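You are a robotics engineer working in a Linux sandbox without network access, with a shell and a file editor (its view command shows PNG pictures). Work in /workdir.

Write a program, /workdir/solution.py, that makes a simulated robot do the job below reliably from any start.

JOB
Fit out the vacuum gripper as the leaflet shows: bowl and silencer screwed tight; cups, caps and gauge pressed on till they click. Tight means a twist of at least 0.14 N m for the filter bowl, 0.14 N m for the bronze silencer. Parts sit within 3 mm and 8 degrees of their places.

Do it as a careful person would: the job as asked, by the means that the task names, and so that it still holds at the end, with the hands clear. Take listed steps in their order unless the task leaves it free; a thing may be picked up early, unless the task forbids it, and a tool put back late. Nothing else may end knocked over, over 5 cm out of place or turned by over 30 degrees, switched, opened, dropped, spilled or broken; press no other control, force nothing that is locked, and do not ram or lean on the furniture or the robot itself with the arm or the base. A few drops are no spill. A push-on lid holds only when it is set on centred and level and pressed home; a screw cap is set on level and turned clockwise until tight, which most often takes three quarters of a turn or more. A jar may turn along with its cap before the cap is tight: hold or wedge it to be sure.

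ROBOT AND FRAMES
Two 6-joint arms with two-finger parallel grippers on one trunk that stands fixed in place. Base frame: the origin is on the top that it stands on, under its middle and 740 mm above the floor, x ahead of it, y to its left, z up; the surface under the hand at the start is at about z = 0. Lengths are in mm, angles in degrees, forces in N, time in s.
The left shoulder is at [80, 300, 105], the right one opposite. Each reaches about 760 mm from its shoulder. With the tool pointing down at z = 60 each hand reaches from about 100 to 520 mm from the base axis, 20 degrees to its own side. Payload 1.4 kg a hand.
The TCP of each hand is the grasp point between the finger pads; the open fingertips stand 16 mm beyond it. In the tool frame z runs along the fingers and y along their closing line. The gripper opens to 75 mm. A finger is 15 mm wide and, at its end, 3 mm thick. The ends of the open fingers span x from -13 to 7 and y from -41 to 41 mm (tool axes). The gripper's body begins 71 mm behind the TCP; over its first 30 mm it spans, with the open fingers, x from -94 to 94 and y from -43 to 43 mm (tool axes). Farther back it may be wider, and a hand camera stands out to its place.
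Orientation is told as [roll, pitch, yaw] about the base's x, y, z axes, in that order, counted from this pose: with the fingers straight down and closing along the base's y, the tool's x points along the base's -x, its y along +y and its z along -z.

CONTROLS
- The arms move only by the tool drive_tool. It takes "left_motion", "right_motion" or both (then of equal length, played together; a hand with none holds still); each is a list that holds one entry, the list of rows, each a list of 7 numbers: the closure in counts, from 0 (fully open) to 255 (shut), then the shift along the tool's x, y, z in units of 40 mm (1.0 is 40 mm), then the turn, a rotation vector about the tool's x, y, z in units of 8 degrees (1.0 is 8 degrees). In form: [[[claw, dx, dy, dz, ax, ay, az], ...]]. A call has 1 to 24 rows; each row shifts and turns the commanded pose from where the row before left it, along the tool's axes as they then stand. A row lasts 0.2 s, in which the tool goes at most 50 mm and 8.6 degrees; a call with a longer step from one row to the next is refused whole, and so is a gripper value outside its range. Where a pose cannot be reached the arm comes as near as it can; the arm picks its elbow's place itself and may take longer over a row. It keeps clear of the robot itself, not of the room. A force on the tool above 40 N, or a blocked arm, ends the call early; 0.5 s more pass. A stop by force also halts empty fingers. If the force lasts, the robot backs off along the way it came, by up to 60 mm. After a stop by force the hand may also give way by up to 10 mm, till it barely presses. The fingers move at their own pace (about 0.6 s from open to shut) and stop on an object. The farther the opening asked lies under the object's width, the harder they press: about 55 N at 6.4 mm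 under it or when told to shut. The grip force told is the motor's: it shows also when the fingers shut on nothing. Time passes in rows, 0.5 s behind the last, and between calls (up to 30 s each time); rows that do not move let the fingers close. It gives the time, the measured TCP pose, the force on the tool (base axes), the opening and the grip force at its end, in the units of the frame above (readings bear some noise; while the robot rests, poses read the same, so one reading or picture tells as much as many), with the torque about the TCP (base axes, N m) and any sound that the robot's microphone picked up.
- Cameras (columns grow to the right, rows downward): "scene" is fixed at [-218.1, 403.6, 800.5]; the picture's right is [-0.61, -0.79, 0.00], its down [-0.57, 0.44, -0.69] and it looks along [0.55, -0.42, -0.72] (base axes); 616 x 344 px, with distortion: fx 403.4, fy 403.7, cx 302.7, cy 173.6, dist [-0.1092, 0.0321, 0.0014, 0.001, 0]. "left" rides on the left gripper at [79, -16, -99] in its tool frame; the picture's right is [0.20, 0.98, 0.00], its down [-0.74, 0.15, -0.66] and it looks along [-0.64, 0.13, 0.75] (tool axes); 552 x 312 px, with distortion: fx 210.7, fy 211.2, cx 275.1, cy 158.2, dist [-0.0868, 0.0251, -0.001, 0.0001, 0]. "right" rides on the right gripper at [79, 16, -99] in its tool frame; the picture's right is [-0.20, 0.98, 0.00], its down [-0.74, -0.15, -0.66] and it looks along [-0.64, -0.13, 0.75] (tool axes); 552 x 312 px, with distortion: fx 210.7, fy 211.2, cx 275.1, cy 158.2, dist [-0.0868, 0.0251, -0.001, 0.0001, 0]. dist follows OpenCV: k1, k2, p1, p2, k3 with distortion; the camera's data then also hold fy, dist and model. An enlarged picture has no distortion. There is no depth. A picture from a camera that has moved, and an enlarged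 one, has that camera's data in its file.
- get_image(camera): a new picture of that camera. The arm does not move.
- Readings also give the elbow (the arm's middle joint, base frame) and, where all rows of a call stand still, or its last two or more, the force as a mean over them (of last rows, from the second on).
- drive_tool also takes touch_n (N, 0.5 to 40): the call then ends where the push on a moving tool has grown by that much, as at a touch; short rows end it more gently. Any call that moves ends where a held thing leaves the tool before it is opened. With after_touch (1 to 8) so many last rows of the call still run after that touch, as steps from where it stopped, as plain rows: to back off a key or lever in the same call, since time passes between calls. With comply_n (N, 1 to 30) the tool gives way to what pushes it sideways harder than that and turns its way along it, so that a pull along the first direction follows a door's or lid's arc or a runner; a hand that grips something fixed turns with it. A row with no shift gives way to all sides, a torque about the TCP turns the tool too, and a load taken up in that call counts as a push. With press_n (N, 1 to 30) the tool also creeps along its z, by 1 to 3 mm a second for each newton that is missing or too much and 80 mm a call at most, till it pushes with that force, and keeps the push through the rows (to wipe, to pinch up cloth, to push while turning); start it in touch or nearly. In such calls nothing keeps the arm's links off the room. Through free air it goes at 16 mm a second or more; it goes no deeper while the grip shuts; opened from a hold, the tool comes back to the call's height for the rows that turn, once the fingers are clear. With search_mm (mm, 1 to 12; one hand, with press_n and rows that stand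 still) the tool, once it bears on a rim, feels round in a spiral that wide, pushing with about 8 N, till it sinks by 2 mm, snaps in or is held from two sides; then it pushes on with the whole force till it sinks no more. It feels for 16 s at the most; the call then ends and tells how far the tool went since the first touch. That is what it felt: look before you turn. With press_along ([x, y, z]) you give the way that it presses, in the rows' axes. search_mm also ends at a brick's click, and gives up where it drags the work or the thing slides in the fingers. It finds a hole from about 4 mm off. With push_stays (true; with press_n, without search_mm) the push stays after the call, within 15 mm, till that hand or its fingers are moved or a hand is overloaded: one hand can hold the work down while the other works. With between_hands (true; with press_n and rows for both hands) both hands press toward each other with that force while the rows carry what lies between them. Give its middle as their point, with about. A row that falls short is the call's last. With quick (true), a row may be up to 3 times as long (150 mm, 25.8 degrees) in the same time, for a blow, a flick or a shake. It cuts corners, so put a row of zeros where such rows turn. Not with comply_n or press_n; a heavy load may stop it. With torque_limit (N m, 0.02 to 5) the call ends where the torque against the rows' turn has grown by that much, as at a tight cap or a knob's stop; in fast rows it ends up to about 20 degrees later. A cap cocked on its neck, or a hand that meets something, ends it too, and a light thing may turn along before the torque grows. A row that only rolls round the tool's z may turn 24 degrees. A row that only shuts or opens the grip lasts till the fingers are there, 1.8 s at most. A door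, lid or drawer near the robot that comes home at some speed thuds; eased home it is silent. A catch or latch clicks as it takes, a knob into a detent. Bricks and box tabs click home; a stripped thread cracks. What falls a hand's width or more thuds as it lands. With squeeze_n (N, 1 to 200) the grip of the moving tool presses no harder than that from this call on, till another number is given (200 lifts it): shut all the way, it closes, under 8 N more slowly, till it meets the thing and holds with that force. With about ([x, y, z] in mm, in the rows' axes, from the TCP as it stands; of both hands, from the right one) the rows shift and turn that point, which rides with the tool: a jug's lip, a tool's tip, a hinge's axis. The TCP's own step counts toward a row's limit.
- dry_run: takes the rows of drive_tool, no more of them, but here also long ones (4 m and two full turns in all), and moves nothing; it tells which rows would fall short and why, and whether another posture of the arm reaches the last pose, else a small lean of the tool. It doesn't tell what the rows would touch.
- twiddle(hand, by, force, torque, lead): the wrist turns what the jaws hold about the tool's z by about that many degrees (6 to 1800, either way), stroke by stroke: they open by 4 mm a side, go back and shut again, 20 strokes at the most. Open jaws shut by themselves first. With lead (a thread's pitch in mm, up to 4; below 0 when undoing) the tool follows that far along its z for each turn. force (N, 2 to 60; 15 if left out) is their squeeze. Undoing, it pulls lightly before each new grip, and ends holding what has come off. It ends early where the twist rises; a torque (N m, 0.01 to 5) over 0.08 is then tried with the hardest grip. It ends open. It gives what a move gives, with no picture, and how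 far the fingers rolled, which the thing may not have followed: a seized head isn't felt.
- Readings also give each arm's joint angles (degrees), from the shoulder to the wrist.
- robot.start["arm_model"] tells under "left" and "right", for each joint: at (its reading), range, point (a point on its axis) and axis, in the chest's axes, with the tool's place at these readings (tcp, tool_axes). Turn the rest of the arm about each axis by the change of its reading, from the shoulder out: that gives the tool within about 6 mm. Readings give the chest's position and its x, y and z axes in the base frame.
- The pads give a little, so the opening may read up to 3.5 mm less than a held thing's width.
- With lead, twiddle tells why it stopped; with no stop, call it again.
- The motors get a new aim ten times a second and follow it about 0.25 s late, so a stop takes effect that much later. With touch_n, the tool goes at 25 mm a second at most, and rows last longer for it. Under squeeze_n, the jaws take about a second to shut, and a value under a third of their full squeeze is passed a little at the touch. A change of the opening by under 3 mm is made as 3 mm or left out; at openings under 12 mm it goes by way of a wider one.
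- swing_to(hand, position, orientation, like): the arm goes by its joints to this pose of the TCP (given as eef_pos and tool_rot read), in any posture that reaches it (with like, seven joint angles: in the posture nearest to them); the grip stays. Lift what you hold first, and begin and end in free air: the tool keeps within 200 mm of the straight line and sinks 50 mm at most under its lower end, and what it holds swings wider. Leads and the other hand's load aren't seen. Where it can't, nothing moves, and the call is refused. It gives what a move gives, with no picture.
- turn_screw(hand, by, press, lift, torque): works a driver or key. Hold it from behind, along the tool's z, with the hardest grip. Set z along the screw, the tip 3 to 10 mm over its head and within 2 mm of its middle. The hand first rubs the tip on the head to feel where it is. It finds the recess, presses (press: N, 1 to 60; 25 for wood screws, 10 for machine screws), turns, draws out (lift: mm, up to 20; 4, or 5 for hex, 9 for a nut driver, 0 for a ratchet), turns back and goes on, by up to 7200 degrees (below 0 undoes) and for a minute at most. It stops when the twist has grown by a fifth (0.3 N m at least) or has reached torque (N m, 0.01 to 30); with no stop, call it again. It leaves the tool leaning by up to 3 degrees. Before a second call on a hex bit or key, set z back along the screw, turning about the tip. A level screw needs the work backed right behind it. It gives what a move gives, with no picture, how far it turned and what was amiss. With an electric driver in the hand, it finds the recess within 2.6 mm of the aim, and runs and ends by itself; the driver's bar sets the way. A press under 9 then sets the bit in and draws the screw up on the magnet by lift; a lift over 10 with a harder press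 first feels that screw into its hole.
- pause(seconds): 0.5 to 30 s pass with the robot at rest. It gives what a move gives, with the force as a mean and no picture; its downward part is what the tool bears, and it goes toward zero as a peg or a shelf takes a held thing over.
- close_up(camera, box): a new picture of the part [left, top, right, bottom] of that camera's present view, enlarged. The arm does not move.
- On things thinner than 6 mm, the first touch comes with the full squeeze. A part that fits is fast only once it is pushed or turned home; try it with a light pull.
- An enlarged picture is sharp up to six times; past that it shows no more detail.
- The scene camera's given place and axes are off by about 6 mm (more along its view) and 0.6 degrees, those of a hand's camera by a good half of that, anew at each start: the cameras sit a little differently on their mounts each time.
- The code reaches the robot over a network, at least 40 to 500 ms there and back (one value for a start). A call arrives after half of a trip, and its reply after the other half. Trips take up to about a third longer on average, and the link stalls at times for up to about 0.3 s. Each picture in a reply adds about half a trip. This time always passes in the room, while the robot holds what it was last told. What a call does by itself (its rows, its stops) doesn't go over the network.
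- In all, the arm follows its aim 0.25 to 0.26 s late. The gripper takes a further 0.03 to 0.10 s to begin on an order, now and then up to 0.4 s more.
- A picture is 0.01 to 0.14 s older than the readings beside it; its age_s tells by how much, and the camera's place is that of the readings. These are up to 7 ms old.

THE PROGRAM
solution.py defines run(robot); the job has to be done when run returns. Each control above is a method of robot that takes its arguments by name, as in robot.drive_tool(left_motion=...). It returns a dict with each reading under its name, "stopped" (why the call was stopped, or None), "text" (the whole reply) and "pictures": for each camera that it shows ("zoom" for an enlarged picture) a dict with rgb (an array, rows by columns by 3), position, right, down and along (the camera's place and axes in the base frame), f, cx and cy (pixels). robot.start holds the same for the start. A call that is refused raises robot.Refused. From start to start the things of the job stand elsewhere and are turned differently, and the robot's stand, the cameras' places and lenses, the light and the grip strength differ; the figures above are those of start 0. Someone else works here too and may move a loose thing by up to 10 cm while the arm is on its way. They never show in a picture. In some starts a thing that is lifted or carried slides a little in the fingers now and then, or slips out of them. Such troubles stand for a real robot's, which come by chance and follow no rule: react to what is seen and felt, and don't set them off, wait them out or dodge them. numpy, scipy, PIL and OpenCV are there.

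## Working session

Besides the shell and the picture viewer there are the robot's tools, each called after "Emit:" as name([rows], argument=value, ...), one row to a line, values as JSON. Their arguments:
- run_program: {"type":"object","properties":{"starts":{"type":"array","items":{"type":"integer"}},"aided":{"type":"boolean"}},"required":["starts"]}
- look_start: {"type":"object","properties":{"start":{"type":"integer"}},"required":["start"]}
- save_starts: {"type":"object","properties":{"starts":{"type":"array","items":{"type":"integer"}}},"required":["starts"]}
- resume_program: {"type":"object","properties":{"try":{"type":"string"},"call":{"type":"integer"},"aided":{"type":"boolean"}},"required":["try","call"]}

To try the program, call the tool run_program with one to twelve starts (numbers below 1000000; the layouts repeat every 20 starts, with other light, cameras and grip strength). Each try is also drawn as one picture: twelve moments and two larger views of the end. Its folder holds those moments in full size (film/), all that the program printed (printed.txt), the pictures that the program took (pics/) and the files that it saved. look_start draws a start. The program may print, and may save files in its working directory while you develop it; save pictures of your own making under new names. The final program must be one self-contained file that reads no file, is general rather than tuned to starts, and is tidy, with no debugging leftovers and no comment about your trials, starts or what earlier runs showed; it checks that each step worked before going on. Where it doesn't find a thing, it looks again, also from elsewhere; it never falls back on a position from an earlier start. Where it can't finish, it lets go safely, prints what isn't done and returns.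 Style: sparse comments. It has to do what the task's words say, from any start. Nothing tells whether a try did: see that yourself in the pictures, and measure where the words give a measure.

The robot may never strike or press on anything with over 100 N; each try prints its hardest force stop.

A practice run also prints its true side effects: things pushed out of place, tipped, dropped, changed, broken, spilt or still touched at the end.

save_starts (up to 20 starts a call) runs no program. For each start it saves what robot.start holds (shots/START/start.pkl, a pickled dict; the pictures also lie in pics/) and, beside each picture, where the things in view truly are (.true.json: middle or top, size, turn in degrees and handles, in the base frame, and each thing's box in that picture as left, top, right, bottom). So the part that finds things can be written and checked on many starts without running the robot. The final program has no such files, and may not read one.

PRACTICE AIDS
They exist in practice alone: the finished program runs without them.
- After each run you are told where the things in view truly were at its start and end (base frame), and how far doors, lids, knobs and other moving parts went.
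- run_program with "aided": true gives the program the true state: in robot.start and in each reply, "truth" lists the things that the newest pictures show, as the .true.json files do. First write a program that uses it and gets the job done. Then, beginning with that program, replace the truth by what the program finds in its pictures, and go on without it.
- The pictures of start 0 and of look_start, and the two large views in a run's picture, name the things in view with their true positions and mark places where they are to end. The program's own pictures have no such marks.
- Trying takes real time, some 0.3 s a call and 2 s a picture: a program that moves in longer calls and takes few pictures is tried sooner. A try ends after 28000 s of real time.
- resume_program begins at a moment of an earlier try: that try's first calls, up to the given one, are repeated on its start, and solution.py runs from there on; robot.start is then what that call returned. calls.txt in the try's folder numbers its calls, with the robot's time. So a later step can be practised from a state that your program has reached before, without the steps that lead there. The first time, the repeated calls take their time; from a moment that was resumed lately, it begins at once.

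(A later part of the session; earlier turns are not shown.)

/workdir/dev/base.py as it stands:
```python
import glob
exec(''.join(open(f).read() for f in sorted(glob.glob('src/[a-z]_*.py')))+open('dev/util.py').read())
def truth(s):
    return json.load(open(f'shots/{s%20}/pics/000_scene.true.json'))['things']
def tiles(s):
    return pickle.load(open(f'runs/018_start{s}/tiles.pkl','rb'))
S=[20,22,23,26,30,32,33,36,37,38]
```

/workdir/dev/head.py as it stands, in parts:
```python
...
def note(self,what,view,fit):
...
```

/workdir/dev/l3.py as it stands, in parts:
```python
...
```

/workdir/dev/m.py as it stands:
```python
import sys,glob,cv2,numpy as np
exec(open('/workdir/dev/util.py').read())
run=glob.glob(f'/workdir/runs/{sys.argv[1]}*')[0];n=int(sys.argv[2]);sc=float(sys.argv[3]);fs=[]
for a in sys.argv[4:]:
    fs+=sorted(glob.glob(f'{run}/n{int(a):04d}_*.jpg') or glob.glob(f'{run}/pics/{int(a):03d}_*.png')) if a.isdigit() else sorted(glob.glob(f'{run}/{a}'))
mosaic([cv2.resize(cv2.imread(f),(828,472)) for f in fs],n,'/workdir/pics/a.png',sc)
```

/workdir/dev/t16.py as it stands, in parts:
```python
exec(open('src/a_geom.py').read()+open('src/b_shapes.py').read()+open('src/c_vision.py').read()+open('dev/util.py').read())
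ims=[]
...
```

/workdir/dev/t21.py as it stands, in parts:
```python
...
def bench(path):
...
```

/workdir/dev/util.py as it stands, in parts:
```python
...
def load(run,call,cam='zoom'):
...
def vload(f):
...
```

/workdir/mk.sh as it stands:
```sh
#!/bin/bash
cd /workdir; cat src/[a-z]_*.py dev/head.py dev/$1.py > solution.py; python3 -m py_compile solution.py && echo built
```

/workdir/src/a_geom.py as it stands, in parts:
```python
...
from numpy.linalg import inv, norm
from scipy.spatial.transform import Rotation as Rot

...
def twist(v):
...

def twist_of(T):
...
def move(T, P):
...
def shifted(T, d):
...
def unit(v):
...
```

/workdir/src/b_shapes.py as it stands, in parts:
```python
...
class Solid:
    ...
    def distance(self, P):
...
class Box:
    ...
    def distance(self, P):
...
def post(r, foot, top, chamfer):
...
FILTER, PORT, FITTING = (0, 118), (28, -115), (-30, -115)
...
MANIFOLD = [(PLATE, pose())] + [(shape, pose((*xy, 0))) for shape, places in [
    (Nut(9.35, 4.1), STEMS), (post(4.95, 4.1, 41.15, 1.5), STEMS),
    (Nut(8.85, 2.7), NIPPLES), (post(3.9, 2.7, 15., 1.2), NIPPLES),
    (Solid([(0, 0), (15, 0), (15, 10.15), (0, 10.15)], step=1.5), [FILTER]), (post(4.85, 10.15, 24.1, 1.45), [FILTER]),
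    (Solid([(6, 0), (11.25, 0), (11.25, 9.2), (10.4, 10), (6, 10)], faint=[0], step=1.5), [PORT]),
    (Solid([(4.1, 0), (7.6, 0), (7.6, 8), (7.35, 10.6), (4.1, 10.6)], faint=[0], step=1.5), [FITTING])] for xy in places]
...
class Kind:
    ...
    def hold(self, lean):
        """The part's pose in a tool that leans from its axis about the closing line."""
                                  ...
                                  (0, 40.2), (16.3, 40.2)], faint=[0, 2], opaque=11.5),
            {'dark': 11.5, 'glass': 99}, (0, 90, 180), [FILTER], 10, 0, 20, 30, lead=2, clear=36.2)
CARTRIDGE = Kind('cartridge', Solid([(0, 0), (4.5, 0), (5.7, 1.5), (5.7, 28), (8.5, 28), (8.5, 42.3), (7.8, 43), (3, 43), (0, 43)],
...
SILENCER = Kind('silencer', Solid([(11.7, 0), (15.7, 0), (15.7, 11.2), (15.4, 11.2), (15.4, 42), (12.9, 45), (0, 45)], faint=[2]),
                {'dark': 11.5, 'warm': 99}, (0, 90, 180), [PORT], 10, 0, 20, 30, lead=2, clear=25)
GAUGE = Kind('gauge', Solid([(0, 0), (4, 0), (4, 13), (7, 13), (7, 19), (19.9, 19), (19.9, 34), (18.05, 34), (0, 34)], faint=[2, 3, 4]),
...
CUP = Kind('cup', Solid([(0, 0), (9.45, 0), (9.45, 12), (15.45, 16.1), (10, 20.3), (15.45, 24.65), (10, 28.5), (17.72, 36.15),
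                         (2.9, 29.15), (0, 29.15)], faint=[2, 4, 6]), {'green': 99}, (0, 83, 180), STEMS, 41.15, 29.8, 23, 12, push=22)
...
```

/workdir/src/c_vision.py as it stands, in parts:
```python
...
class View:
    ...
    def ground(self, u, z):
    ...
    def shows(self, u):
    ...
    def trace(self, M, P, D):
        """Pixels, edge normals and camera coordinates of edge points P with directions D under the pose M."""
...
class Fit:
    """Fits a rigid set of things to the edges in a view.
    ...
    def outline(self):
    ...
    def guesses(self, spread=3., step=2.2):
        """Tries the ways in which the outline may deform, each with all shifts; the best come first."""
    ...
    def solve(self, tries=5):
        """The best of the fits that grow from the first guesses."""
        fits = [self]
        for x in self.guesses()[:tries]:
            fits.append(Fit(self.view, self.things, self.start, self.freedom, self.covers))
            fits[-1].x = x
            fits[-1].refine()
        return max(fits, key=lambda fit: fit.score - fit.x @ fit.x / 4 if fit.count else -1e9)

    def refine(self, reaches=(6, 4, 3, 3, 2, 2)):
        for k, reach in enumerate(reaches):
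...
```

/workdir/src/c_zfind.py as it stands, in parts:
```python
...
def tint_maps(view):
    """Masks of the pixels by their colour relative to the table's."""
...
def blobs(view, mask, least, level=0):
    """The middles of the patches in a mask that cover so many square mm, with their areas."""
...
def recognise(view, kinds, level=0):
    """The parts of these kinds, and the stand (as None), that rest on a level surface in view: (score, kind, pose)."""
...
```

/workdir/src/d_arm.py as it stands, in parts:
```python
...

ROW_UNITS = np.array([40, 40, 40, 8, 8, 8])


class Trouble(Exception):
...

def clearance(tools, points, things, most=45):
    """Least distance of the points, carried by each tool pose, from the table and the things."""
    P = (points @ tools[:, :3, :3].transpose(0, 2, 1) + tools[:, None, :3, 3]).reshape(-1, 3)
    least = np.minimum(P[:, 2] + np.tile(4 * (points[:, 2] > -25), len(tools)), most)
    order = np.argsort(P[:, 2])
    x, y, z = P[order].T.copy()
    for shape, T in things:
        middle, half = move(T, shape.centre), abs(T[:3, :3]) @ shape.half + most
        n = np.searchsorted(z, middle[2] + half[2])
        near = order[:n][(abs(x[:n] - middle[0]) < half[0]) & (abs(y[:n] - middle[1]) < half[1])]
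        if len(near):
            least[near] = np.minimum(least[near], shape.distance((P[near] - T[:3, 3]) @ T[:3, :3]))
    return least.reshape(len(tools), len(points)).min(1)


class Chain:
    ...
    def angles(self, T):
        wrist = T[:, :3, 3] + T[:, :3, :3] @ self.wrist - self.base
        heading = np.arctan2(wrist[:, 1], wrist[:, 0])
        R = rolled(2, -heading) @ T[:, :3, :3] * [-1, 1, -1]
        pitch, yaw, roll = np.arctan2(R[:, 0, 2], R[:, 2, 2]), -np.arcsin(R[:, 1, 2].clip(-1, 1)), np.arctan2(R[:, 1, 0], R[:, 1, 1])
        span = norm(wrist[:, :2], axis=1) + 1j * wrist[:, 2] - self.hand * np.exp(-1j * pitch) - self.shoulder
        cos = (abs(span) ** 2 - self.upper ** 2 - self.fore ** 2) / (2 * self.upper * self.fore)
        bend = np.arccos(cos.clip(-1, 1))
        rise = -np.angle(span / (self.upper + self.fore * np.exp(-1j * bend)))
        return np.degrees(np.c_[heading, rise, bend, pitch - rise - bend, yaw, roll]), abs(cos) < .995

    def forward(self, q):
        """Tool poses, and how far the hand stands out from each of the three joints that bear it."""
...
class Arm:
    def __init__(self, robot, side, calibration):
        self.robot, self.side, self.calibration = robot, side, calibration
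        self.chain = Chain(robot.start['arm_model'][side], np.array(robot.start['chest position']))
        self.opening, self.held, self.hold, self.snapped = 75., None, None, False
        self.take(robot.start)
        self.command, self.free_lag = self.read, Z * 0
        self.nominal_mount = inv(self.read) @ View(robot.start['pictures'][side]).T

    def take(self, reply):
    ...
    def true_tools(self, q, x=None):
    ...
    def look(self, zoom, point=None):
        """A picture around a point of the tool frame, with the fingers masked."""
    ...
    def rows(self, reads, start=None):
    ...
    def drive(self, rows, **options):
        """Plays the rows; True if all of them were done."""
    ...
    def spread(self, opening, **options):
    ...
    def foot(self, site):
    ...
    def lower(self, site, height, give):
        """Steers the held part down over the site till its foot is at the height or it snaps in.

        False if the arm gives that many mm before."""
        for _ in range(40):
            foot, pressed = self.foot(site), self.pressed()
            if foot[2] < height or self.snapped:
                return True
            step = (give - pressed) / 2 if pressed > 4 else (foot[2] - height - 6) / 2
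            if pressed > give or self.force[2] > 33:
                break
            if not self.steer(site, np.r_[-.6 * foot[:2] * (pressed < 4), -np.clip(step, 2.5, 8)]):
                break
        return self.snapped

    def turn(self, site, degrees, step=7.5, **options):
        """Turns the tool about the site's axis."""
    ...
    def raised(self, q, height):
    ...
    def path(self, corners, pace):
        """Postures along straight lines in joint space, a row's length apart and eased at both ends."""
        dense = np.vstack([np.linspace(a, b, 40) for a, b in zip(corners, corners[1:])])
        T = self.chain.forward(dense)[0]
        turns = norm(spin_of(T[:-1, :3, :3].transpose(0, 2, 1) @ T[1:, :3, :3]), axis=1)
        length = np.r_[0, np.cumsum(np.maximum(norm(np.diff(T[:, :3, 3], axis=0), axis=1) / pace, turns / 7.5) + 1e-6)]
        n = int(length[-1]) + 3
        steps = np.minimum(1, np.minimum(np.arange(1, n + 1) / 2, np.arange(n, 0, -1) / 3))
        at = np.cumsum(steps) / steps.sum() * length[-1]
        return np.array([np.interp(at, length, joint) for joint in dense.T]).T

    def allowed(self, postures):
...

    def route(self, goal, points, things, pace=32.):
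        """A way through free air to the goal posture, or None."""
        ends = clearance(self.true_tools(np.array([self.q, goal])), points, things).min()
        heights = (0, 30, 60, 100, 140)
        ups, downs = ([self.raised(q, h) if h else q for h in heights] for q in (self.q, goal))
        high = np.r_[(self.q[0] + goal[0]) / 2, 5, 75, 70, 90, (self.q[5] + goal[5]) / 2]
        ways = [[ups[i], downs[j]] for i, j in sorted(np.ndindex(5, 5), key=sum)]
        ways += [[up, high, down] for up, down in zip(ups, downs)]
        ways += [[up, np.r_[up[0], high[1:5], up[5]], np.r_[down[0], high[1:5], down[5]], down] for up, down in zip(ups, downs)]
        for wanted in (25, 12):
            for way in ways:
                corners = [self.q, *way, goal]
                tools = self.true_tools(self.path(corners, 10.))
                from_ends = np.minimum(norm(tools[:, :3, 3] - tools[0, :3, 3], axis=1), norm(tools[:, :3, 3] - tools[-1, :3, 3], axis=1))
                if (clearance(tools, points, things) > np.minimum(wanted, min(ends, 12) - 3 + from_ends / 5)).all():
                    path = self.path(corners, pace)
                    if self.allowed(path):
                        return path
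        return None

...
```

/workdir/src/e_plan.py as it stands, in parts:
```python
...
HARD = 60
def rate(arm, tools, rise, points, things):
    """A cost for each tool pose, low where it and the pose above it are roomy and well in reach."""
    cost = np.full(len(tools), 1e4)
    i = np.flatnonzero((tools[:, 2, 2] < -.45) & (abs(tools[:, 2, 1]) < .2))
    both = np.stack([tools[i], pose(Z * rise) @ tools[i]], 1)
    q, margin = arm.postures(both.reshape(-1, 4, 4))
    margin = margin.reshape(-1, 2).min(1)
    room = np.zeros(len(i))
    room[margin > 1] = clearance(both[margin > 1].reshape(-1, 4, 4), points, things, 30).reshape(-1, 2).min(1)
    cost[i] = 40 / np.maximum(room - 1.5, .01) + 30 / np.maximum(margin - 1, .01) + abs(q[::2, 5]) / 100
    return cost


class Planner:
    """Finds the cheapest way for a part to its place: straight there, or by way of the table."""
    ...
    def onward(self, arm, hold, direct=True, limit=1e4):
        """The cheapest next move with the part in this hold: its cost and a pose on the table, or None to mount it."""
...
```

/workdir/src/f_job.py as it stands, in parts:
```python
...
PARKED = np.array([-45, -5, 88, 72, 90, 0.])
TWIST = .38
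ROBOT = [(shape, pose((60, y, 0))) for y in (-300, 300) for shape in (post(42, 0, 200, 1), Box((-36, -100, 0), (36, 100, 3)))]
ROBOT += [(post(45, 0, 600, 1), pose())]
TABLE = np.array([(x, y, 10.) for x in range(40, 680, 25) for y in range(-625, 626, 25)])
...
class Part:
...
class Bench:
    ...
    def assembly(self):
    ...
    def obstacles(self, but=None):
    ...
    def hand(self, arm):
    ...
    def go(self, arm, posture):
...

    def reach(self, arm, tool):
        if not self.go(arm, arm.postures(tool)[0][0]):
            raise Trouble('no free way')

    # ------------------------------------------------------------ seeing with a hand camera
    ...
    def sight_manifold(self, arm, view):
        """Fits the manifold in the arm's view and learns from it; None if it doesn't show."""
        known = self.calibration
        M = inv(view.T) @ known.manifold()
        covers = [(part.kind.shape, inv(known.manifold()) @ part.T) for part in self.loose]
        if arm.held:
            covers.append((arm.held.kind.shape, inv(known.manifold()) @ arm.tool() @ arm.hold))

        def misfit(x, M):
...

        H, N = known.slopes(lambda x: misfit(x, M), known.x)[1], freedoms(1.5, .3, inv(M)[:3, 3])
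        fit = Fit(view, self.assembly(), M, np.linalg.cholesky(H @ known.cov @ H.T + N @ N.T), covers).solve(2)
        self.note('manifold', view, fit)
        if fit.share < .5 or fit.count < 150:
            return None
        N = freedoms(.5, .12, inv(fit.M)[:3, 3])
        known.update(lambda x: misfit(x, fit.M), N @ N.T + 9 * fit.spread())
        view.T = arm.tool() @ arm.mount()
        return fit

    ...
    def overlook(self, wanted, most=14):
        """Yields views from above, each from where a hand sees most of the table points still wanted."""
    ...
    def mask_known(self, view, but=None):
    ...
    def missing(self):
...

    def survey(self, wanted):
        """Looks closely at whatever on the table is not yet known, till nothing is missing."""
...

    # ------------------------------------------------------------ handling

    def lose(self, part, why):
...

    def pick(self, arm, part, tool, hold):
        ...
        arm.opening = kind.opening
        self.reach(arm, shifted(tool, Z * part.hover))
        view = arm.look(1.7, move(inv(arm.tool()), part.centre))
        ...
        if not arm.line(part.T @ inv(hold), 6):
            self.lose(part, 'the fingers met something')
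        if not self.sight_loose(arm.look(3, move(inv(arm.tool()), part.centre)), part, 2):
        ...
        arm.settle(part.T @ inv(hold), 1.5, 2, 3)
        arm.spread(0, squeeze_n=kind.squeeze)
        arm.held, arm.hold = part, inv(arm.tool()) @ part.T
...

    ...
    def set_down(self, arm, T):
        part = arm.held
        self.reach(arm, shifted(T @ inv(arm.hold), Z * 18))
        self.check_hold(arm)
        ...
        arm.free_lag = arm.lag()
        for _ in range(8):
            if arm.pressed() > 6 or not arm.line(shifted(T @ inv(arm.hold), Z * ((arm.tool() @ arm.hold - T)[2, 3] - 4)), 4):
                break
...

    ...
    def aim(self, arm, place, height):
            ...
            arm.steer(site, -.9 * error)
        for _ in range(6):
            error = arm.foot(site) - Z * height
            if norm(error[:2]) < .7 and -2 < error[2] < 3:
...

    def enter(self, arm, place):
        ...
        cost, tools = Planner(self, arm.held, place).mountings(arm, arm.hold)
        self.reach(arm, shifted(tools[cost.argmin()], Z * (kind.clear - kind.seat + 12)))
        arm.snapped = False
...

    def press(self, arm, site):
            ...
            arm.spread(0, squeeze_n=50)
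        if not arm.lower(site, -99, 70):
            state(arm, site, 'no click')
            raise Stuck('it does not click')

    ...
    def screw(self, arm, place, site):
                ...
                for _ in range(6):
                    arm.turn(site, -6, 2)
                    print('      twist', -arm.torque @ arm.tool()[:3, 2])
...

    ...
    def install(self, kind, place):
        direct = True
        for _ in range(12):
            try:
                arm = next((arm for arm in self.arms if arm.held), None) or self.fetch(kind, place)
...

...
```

```bash
cd /workdir && python3 dev/l3.py 020_start59 790 815 | grep -v close_up | cut -c1-5,38-150; python3 dev/l3.py 020_start59 824 845 | grep -v close_up | cut -c1-5,38-150;  python3 dev/l3.py 020_start59 858 880 | grep -v close_up | cut -c1-5,38-150; python3 dev/m.py 020_start41 4 .58 818 821 849 852 882 885 912 915; ls runs/020_start41/n0[89]*held*
```

```text
791 lqueeze_n': 12} [460.7 264.5  21.9] [  0.4 -17.1  -7.5] F [ 0.8 -0.3  1.2] w 26.6 7.7  
792 l    0. ]  [459.6 264.3  46.6] [  0.4 -16.6  -7.6] F [-1.1  0.3 -0.6] w 25.5 10.5  
794 d
795 l   -1.5   38.7]  [369.3 -39.8 125.4] [  0.6 -17.6 -48.1] F [ 1.2 -1.9 -0.6] w 29.1 29.3  
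798 l3]  [369.3 -40.9 116.6] [  0.4 -17.7 -48. ] F [ 1.9 -2.4  1.1] w 32.2 14.6  
800 l2]  [368.8 -40.4 115.4] [ -0.4 -17.7 -47.8] F [ 0.1 -0.7  0.1] w 32.2 15.4  
801 l ]  [369.  -41.  113.1] [ -0.4 -17.8 -47.8] F [ 1.4 -1.2 -0.4] w 32.2 15.8  
802 l ]  [369.  -40.9 112. ] [ -0.4 -17.8 -47.8] F [ 2.5 -2.7  2.3] w 32.2 15.2  
803 l ]  [369.4 -40.3 111.1] [ -0.8 -18.4 -47.6] F [ 1.5 -2.   2.7] w 32.2 15.8  
804 l ]  [369.2 -40.1 110.4] [ -0.7 -18.8 -47.6] F [-0.6  1.1  2.6] w 32.2 15.7  
805 l ]  [369.1 -40.1 101.6] [ -0.7 -18.3 -47.6] F [-1.4  0.7  3. ] w 32.2 15.4  
806 lqueeze_n': 50} [369.2 -40.2 101.7] [ -0.7 -18.3 -47.6] F [-0.9  1.1  1.6] w 31.9 49.6  
807 l ]  [369.1 -40.2 101.2] [ -0.7 -18.7 -47.6] F [ 1.7 -2.9  7.9] w 31.9 49.2  
808 l ]  [369.  -40.2 100.8] [ -0.6 -18.7 -47.6] F [0.5 0.2 7.9] w 31.9 49.2  
809 l ]  [369.1 -40.3 100.4] [ -0.6 -18.8 -47.6] F [-0.2  1.3 10.5] w 31.9 49.2  
810 l ]  [368.8 -40.2 100. ] [ -0.6 -19.3 -47.7] F [-3.9  3.3 10.9] w 31.9 48.9  
811 l ]  [368.9 -40.2  99.7] [ -0.6 -19.2 -47.7] F [-1.7  2.  14.6] w 31.9 49.2  
812 l ]  [368.2 -40.8  98.7] [ -0.6 -18.9 -47.8] F [-7.5  7.9 15.4] w 31.9 48.8  SNAP
813 l4  -1. ]  [368.8 -40.3 100.8] [ -0.2 -18.7 -47.6] F [-6.4  6.2 -7.3] w 31.9 48.7  
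814 lqueeze_n': 200} [368.7 -41.1 102.3] [ -0.4 -19.1 -47.1] F [-0.7  1.3 -0.2] w 47.0 0.0  
815 l   -0. ]  [368.1 -40.3 139.9] [ -0.5 -19.  -46.9] F [-1.8  2.3 -0.5] w 47.0 0.1  
824 l1]  [451.3  57.2  28.1] [ -1.  -10.1 -57.2] F [ 0.7 -0.8  0.1] w 54.9 0.0  
825 lqueeze_n': 12} [450.4  57.2  26.5] [ -1.  -10.  -57.3] F [ 2.6 -1.5  1.8] w 28.8 5.6  
826 l    0. ]  [450.7  57.8  51.9] [ -1.3  -9.6 -57.2] F [-1.1  0.1 -2.1] w 25.8 8.4  
828 d
829 l.9 -47. ]  [310.2  69.9 126.8] [  2.9 -11.6  -9. ] F [ 4.  -4.2  2.1] w 29.1 26.0  
832 l1]  [309.8  67.9 118.9] [  2.4 -11.9  -9. ] F [-2.7  3.1 -1.3] w 32.5 12.8  
834 l ]  [310.4  68.4 117. ] [  2.3 -11.6  -8.9] F [-0.9 -0.8  1.3] w 32.5 13.0  
835 l ]  [310.4  68.3 114.5] [  2.4 -11.3  -8.9] F [-0.9  0.7  1.2] w 32.5 12.6  
836 l ]  [310.5  68.1 111.6] [  2.3 -11.4  -8.9] F [-0.3 -1.   1.1] w 32.5 12.6  
837 l ]  [310.7  68.2 111.3] [  2.4 -11.4  -8.9] F [ 1.9 -1.5  2.5] w 32.5 12.6  
838 l ]  [310.4  69.3 106.7] [  2.1 -11.2  -8.7] F [0.1 0.5 0.4] w 32.5 12.3  
839 lqueeze_n': 50} [310.5  69.4 105.9] [  2.2 -11.1  -8.7] F [-1.3  0.8  0.3] w 32.2 47.9  
840 l ]  [310.7  68.8 101.7] [  2.1 -11.3  -8.7] F [ 0.  -1.4  2.7] w 32.2 48.3  
841 l ]  [310.6  68.7 101.2] [  1.9 -11.5  -8.7] F [ 2.5 -2.   7.4] w 32.2 47.8  
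842 l ]  [310.3  68.5 100.9] [  1.5 -12.1  -8.7] F [ 0.1 -1.1 12.5] w 32.2 48.9  
843 l1]  [310.2  68.8  99.6] [  1.6 -12.1  -8.8] F [-0.1  0.8 15. ] w 32.2 48.4  SNAP
844 l7  -1.1]  [310.3  69.1 100.1] [  1.5 -12.2  -8.5] F [-0.8 -0.3  1. ] w 32.2 48.2  
845 lqueeze_n': 200} [310.3  68.8  99.1] [  1.4 -12.   -7.9] F [-0.8  0.7  0. ] w 47.0 0.1  
858 l7]  [162.9  16.7  13.2] [  -5.4  -44.  -108.8] F [ 1.2 -0.8 -0.7] w 55.4 0.0  
860 l6]  [162.3  20.   10.1] [  -6.3  -43.3 -108.8] F [-1.   1.3 -0.6] w 55.4 0.0  
861 l5]  [164.1  18.1  12.2] [  -5.7  -43.5 -109.9] F [-1.1  0.9 -0.7] w 55.4 0.0  
862 lqueeze_n': 12} [164.3  17.6  12.6] [  -5.9  -43.8 -110. ] F [-4.2  1.9  0.3] w 28.0 5.8  
863 l    0. ]  [163.8  18.7  39.3] [  -6.6  -43.5 -109.6] F [-0.9 -0.2 -1. ] w 25.2 8.9  
865 d
866 l.   65.1]  [316.4 -39.8 135.5] [  -1.7   37.5 -169.6] F [ 1.1 -3.7  1.7] w 28.8 28.4  
869 l1]  [315.8 -42.2 124.7] [  -2.4   37.9 -170.4] F [ 0.3  0.4 -0.2] w 32.5 15.4  
871 l1]  [316.4 -42.1 121.6] [  -2.7   38.2 -170.6] F [ 0.5 -1.3  1.1] w 32.5 15.7  
872 l ]  [315.7 -42.1 121.5] [  -2.7   38.2 -170.6] F [ 0.9 -0.3 -0.3] w 32.5 15.2  
873 l ]  [314.9 -41.9 118.7] [  -2.8   38.2 -170.7] F [ 1.2 -0.9  1. ] w 32.5 15.6  
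874 l ]  [315.4 -41.4 117.8] [  -2.9   38.4 -170.7] F [ 0.1 -0.7  0.4] w 32.5 16.0  
875 l ]  [315.4 -41.1 115.1] [  -2.8   38.5 -170.6] F [0.3 0.7 0.4] w 32.5 15.2  
876 l ]  [315.5 -41.1 113.9] [  -2.9   38.5 -170.7] F [0.4 0.7 1.3] w 32.5 15.4  
877 lqueeze_n': 50} [315.5 -41.1 113.8] [  -2.9   38.5 -170.7] F [0.3 0.8 0.4] w 31.9 48.5  
878 l ]  [315.8 -41.  108.7] [  -3.    38.7 -170.7] F [-0.5 -0.5  2.6] w 31.9 48.7  
879 l ]  [316.3 -40.5 108.3] [  -3.    39.8 -170.9] F [-1.9 -2.4  4.9] w 31.9 48.5  
880 l ]  [316.2 -40.2 107.6] [  -2.8   39.9 -170.8] F [-2.2 -0.2  5.7] w 31.9 48.6  
runs/020_start41/n0818_held.jpg
runs/020_start41/n0821_held.jpg
runs/020_start41/n0849_held.jpg
runs/020_start41/n0852_held.jpg
runs/020_start41/n0884_held.jpg
runs/020_start41/n0887_held.jpg
runs/020_start41/n0915_held.jpg
runs/020_start41/n0918_held.jpg
```

```bash
cd /workdir && python3 - <<'E'
s=open('src/d_arm.py').read()
a=s.index('    def route(self');
s=s[:a]+'''    def route(self, goal, points, things):
        """A way through free air to the goal posture, or None. It keeps above loose things, which may have moved."""
        ends = self.true_tools(np.array([self.q, goal]))
        room, low = np.minimum(clearance(ends, points, things), 12), lowest(ends, points)

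        def free(a, b):
            tools = self.true_tools(self.path([a, b], 12.))
            away = apart(tools[:, None], ends)
            aside = norm(tools[:, None, :2, 3] - ends[:, :2, 3], axis=2)
            return ((lowest(tools, points) > np.minimum(62, (low - 12 + .7 * aside).min(1))).all()
                    and (clearance(tools, points, things) > np.minimum(20, (room - 3 + away / 6).min(1))).all())

        random = np.random.default_rng(len(self.refused))
        mixed = self.q + (goal - self.q) * random.integers(0, 3, (80, 6)) / 2
        mixed += random.uniform(0, 1, (80, 1)) * [0, 1, 1, 1, 1, 0] * (HIGH - mixed) + random.normal(0, [12, 4, 4, 8, 8, 15], (80, 6))
        mixed = mixed.clip(self.chain.limits[:, 0] + 4, self.chain.limits[:, 1] - 4)
        nodes = np.array([self.q, goal] + [self.raised(q, height) for q in (self.q, goal) for height in (20, 45, 75, 120)]
                         + list(mixed[clearance(self.true_tools(mixed), points, things) > 25]))
        tools = self.true_tools(nodes)
        lengths, checked = 30 + apart(tools[:, None], tools) + norm(nodes[:, None] - nodes, axis=2), set()
        while True:
            before = dijkstra(lengths, indices=0, return_predecessors=True)[1]
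            way = [1]
            while way[0] > 0:
                way.insert(0, before[way[0]])
            if way[0] < 0:
                return None
            legs = list(zip(way, way[1:]))
            for a, b in legs:
                if (a, b) not in checked and not free(nodes[a], nodes[b]):
                    break
                checked.add((a, b))
            else:
                path = self.path(nodes[way], 32.)
                if self.allowed(path):
                    return path
                a, b = max(legs, key=lambda leg: lengths[leg])
                if not self.allowed(np.array([goal])):
                    return None
            lengths[a, b] = lengths[b, a] = np.inf

    def follow(self, path):
        reads = self.chain.forward(path)[0]
        fading = np.clip(1 - np.arange(1, len(path) + 1) / 6, 0, 1)
        offset = twist_of(inv(self.read) @ self.command)
        return self.drive(self.rows([T @ twist(offset * s) for T, s in zip(reads, fading)], self.command))


'''
s=s.replace('''def clearance(''','''def apart(A, B):
    """How much tool poses differ, a degree counting as nearly two mm."""
    return norm((A - B)[..., :3, :] * [70, 70, 70, 1], axis=(-2, -1))


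def lowest(tools, points):
    return (tools[:, 2, :3] @ points.T).min(1) + tools[:, 2, 3]


def clearance(''',1)
s=s.replace('''ROW_UNITS = np.array([40, 40, 40, 8, 8, 8])
''','''ROW_UNITS = np.array([40, 40, 40, 8, 8, 8])
HIGH = np.array([0, 10, 65, 75, 90, 0])
''')
s=s.replace("self.command, self.free_lag = self.read, Z * 0","self.command, self.free_lag, self.refused = self.read, Z * 0, []")
s=s.replace('''            if foot[2] < height or self.snapped:
                return True
            step = (give - pressed) / 2 if pressed > 4 else (foot[2] - height - 6) / 2
''','''            if self.snapped or norm(foot[:2]) > 3.5:
                break
            if foot[2] < height:
                return True
            step = (give - pressed) / 2 if pressed > 4 else (foot[2] - height - 6) / 2
''')
s=s.replace("False if the arm gives that many mm before.","False if the arm gives that many mm before, or the foot strays.")
s=s.replace("abs(cos) < .995","abs(cos) < .995").replace("if abs(","if abs(")
s=s.replace("turns / 7.5)","turns / 7.)")
open('src/d_arm.py','w').write(s)
s=open('src/a_geom.py').read()
s=s.replace("from scipy.spatial","from scipy.sparse.csgraph import dijkstra\nfrom scipy.spatial")
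open('src/a_geom.py','w').write(s)
s=open('src/e_plan.py').read()
s=s.replace('''+ abs(q[::2, 5]) / 100
    return cost''','''+ abs(q[::2, 5]) / 100
    for tool in arm.refused:
        cost[apart(tools, tool) < 35] += 2 * HARD
    return cost''')
open('src/e_plan.py','w').write(s)

s=open('src/f_job.py').read()
s=s.replace("for shape in (post(42, 0, 200, 1), Box(","for shape in (post(42, 0, 60, 1), post(62, 60, 200, 1), Box(")
s=s.replace('''    def reach(self, arm, tool):
        if not self.go(arm, arm.postures(tool)[0][0]):
            raise Trouble('no free way')
''','''    def reach(self, arm, tool, height):
        """Goes to a height above the tool pose, and makes sure that the arm may go on to it."""
        near = np.array([shifted(tool, d) for d in (Z * height, X * 5, Y * 5, -X * 5, -Y * 5)])
        postures, margin = arm.postures(near)
        if not (self.go(arm, postures[0]) and arm.allowed(postures[margin > .5])):
            arm.refused.append(tool)
            raise Trouble('no free way')
''')
s=s.replace("self.reach(arm, shifted(tool, Z * part.hover))","self.reach(arm, tool, part.hover)")
s=s.replace("self.reach(arm, shifted(T @ inv(arm.hold), Z * 18))","self.reach(arm, T @ inv(arm.hold), 18)")
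s=s.replace("self.reach(arm, shifted(tools[cost.argmin()], Z * (kind.clear - kind.seat + 12)))","self.reach(arm, tools[cost.argmin()], kind.clear - kind.seat + 12)")
s=s.replace('''            self.lose(part, 'the fingers met something')''','''            arm.refused.append(tool)
            self.lose(part, 'the fingers met something')''')
# survey
a=s.index('    def survey(self');b=s.index('    # ------------------------------------------------------------ handling')
s=s[:a]+'''    def enrol(self, found, least):
        for score, kind, T, *_ in sorted(found, key=lambda f: -f[0]):
            if kind is None and score > least - .2 and self.stand is None:
                self.stand = T
            elif kind and score > least and kind in self.missing():
                part = Part(kind, T)
                if all(norm(part.centre - other.centre) > 15 for other in self.loose):
                    self.loose.append(part)

    def survey(self, wanted):
        """Looks closely at whatever on the table is not yet known, till nothing is missing."""
        doubtful = []
        for arm, view in self.overlook(wanted):
            self.sight_manifold(arm, view)
            odd = ~tint_maps(view)['table']
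            self.mask_known(view)
            self.note('wide', view, None)
            for u, area in blobs(view, odd & (view.masked == 0), 90):
                spot = view.ground(u, 15)
                if area > 12000 or not view.shows(u[None])[0] or norm(TABLE - spot, axis=1).min() > 25:
                    continue
                if unit(view.T[:3, 3] - spot)[2] < .7 or min(shape.distance(move(inv(T), spot)) for shape, T in ROBOT) < 12:
                    continue
                near = arm.look(4, move(inv(arm.tool()), spot))
                self.mask_known(near)
                found = recognise(near, self.missing())
                self.note('near', near, found)
                self.enrol(found, 1.38)
                doubtful += found
                self.mask_known(view)
                if not self.missing():
                    return
        self.enrol(doubtful, 1.1)

'''+s[b:]
s=s.replace('''        if not arm.lower(site, -99, 70):
''','''        arm.lower(site, arm.held.kind.seat - 7, 70)
        if not arm.snapped:
''')
s=s.replace("arm.turn(site, -6, 2)","arm.turn(site, -4, 2)").replace('''                for _ in range(6):
                    arm.turn''','''                for _ in range(8):
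                    arm.turn''')
s=s.replace("        for _ in range(12):\n            try:","        for _ in range(20):\n            try:")
s=s.replace("arm.spread(0, squeeze_n=kind.squeeze)","arm.spread(*((0,) if kind is not CUP else (self.cup_opening(),)), squeeze_n=kind.squeeze)")
open('src/f_job.py','w').write(s)
s=open('src/b_shapes.py').read()
s=s.replace("[FILTER], 10, 0, 20, 30, lead","[FILTER], 10, 0, 20, 40, lead").replace("[PORT], 10, 0, 20, 30, lead","[PORT], 10, 0, 20, 45, lead")
open('src/b_shapes.py','w').write(s)
s=open('dev/head.py').read()
s+='''
def cup_opening(self):
    o=[31,29.5,28,0][(len(self.fitted)+int(self.robot.start['left_eef_pos'][2]*10))%4];print('   cup opening',o);return o
Bench.cup_opening=cup_opening
'''
open('dev/head.py','w').write(s)
E
cat > dev/t24.py <<'E'
exec(open('dev/t21.py').read().split("if __name__")[0])
for n in (22,25):
    v=vload(f'runs/020_start59/v{n:04d}_manifold.pkl');d=v.d['fit'];t=time.time()
    for tries in (2,5):
        f=Fit(v,MANIFOLD,d['start'],d['freedom']).solve(tries);print(n,tries,f.share,f.count,f.x,round(time.time()-t,2))
    for k in range(3):
        f.refine();print('   again',f.share,f.count,f.x,round(time.time()-t,2))
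E
python3 dev/t24.py
```

```text
22 2 0.45009242144177447 487 [-1.86 -0.94  0.97 -0.11 -1.36 -0.52] 1.02
22 5 0.8552995391705069 928 [-1.52 -0.8   0.24 -0.2  -1.09 -0.86] 2.2
   again 0.8538390379278445 923 [-1.52 -0.8   0.24 -0.19 -1.09 -0.86] 2.41
   again 0.8547641073080481 924 [-1.52 -0.8   0.24 -0.19 -1.09 -0.86] 2.61
   again 0.8538390379278445 923 [-1.52 -0.8   0.24 -0.19 -1.09 -0.86] 2.82
25 2 0.376 470 [-1.41 -1.    0.3   0.89  0.27 -0.83] 2.07
25 5 0.376 470 [-1.41 -1.    0.3   0.89  0.27 -0.83] 5.05
   again 0.8485576923076923 1059 [-1.47 -0.85  0.    0.11 -0.86 -0.98] 5.16
   again 0.8495575221238938 1056 [-1.47 -0.85  0.    0.1  -0.86 -0.98] 5.31
   again 0.8503620273531778 1057 [-1.47 -0.85  0.    0.1  -0.86 -0.98] 5.57
```

```bash
cd /workdir && python3 - <<'E'
s=open('src/c_vision.py').read()
s=s.replace('''        fits = [self]
        for x in self.guesses()[:tries]:
            fits.append(Fit(self.view, self.things, self.start, self.freedom, self.covers))
            fits[-1].x = x
            fits[-1].refine()
        return''','''        fits = [self]
        for k, x in enumerate(self.guesses()[:7]):
            if k >= tries and max(fit.share for fit in fits) > .66:
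                break
            fit = Fit(self.view, self.things, self.start, self.freedom, self.covers)
            fit.x = x
            fits.append(fit.refine() if 0 < fit.refine().share < .66 else fit)
        return''')
s=s.replace("The best of the fits that grow from the first guesses.","The best of the fits that grow from the first guesses; more are tried while none is good.")
open('src/c_vision.py','w').write(s)
s=open('src/f_job.py').read()
s=s.replace('''        fit = Fit(view, self.assembly(), M, np.linalg.cholesky(H @ known.cov @ H.T + N @ N.T), covers).solve(2)
''','''        fit = Fit(view, self.assembly(), M, np.linalg.cholesky(H @ known.cov @ H.T + N @ N.T), covers)
        if view.shows(view.trace(M, *fit.outline())[0]).sum() < 200:
            return None
        fit = fit.solve(2)
''').replace("if fit.share < .5 or fit.count < 150:","if fit.share < .53 or fit.count < 150:")
open('src/f_job.py','w').write(s)
E
python3 dev/t24.py | grep -v again; cat > dev/t25.py <<'E'
exec(open('dev/t21.py').read().split("if __name__")[0])
b=bench('runs/020_start43/state_5.pkl');L=pickle.load(open('runs/020_start43/log.pkl','rb'))
arm=b.arms[0];arm.take(L[500][2]);arm.allowed=lambda p:True;p=[p for p in b.loose if p.kind is SILENCER][0];b.loose.remove(p);arm.held=p;arm.hold=SILENCER.hold(54);p.T=arm.tool()@arm.hold
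c,stop=Planner(b,p,np.array(PORT)).onward(arm,arm.hold);print(c,stop[:3,3]);g=arm.postures(shifted(stop@inv(arm.hold),Z*18))[0][0]
t=time.time();r=arm.route(g,b.hand(arm),b.obstacles());print(time.time()-t,arm.q,g);print(np.c_[r,arm.true_tools(r)[:,:3,3]][::3])
t=time.time();r=arm.route(PARKED,b.hand(arm),b.obstacles());print(time.time()-t);print(np.c_[r,arm.true_tools(r)[:,:3,3]][::3])
arm.command=shifted(arm.read,Z*3);arm.drive=lambda rows:print(abs(np.array(rows)[:,1:]*ROW_UNITS).max(0));arm.follow(r)
E
python3 dev/t25.py
```

```text
22 2 0.8552995391705069 928 [-1.52 -0.8   0.24 -0.2  -1.09 -0.86] 1.93
22 5 0.8552995391705069 928 [-1.52 -0.8   0.24 -0.2  -1.09 -0.86] 3.61
25 2 0.8485576923076923 1059 [-1.47 -0.85  0.    0.11 -0.86 -0.98] 2.22
25 5 0.8485576923076923 1059 [-1.47 -0.85  0.    0.11 -0.86 -0.98] 4.96
37.5449801900127 [180. -60.   0.]
0.16119718551635742 [ 95.79 -11.25 133.72  51.94 125.64  78.95] [ 72.48  -5.68 141.37 -10.37  91.61   0.62]
[[ 92.42 -10.79 131.66  53.17 122.9   74.45 106.66  76.02  53.2 ]
 [ 69.34  -7.7  117.54  61.56 104.12  43.61 155.24  82.28  94.6 ]
 [ 62.33  -7.73 115.1   53.86  95.39  24.75 185.27  57.81 108.21]
 [ 66.42  -9.82 120.58  35.97  93.87  15.01 188.33   8.98 107.7 ]
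 [ 70.52 -11.92 126.06  18.06  92.34   5.27 183.53 -36.3  120.73]
 [ 72.48  -8.58 136.3   -2.42  91.61   0.62 179.32 -58.51  85.54]]
0.1661386489868164
[[ 91.56 -10.78 131.53  52.85 122.35  74.77 108.35  74.49  53.25]
 [ 63.07  -7.62 116.76  58.96 100.2   46.65 174.2   73.36  97.88]
 [ 39.73  -5.03 104.66  63.96  82.04  23.61 245.2   94.99 147.17]
 [ 21.87  -4.11  98.48  66.65  76.49  12.75 304.36 151.19 173.76]
 [  6.31  -4.32  96.04  67.9   79.63   9.79 339.56 232.83 183.22]
 [ -9.16  -4.52  93.61  69.13  82.76   6.83 348.01 321.25 193.39]
 [-24.56  -4.73  91.2   70.37  85.87   3.9  329.05 407.95 204.26]
 [-39.9   -4.93  88.8   71.59  88.97   0.97 284.61 484.69 215.8 ]]
[27.8  29.74 15.93  4.18  6.55  3.7 ]
```

```bash
cd /workdir && ./mk.sh x12; df -h /workdir | tail -1; du -sh runs/020_start41
```

```text
built
/dev/vda        252G  2.7G   79G   4% /
282M	runs/020_start41
```

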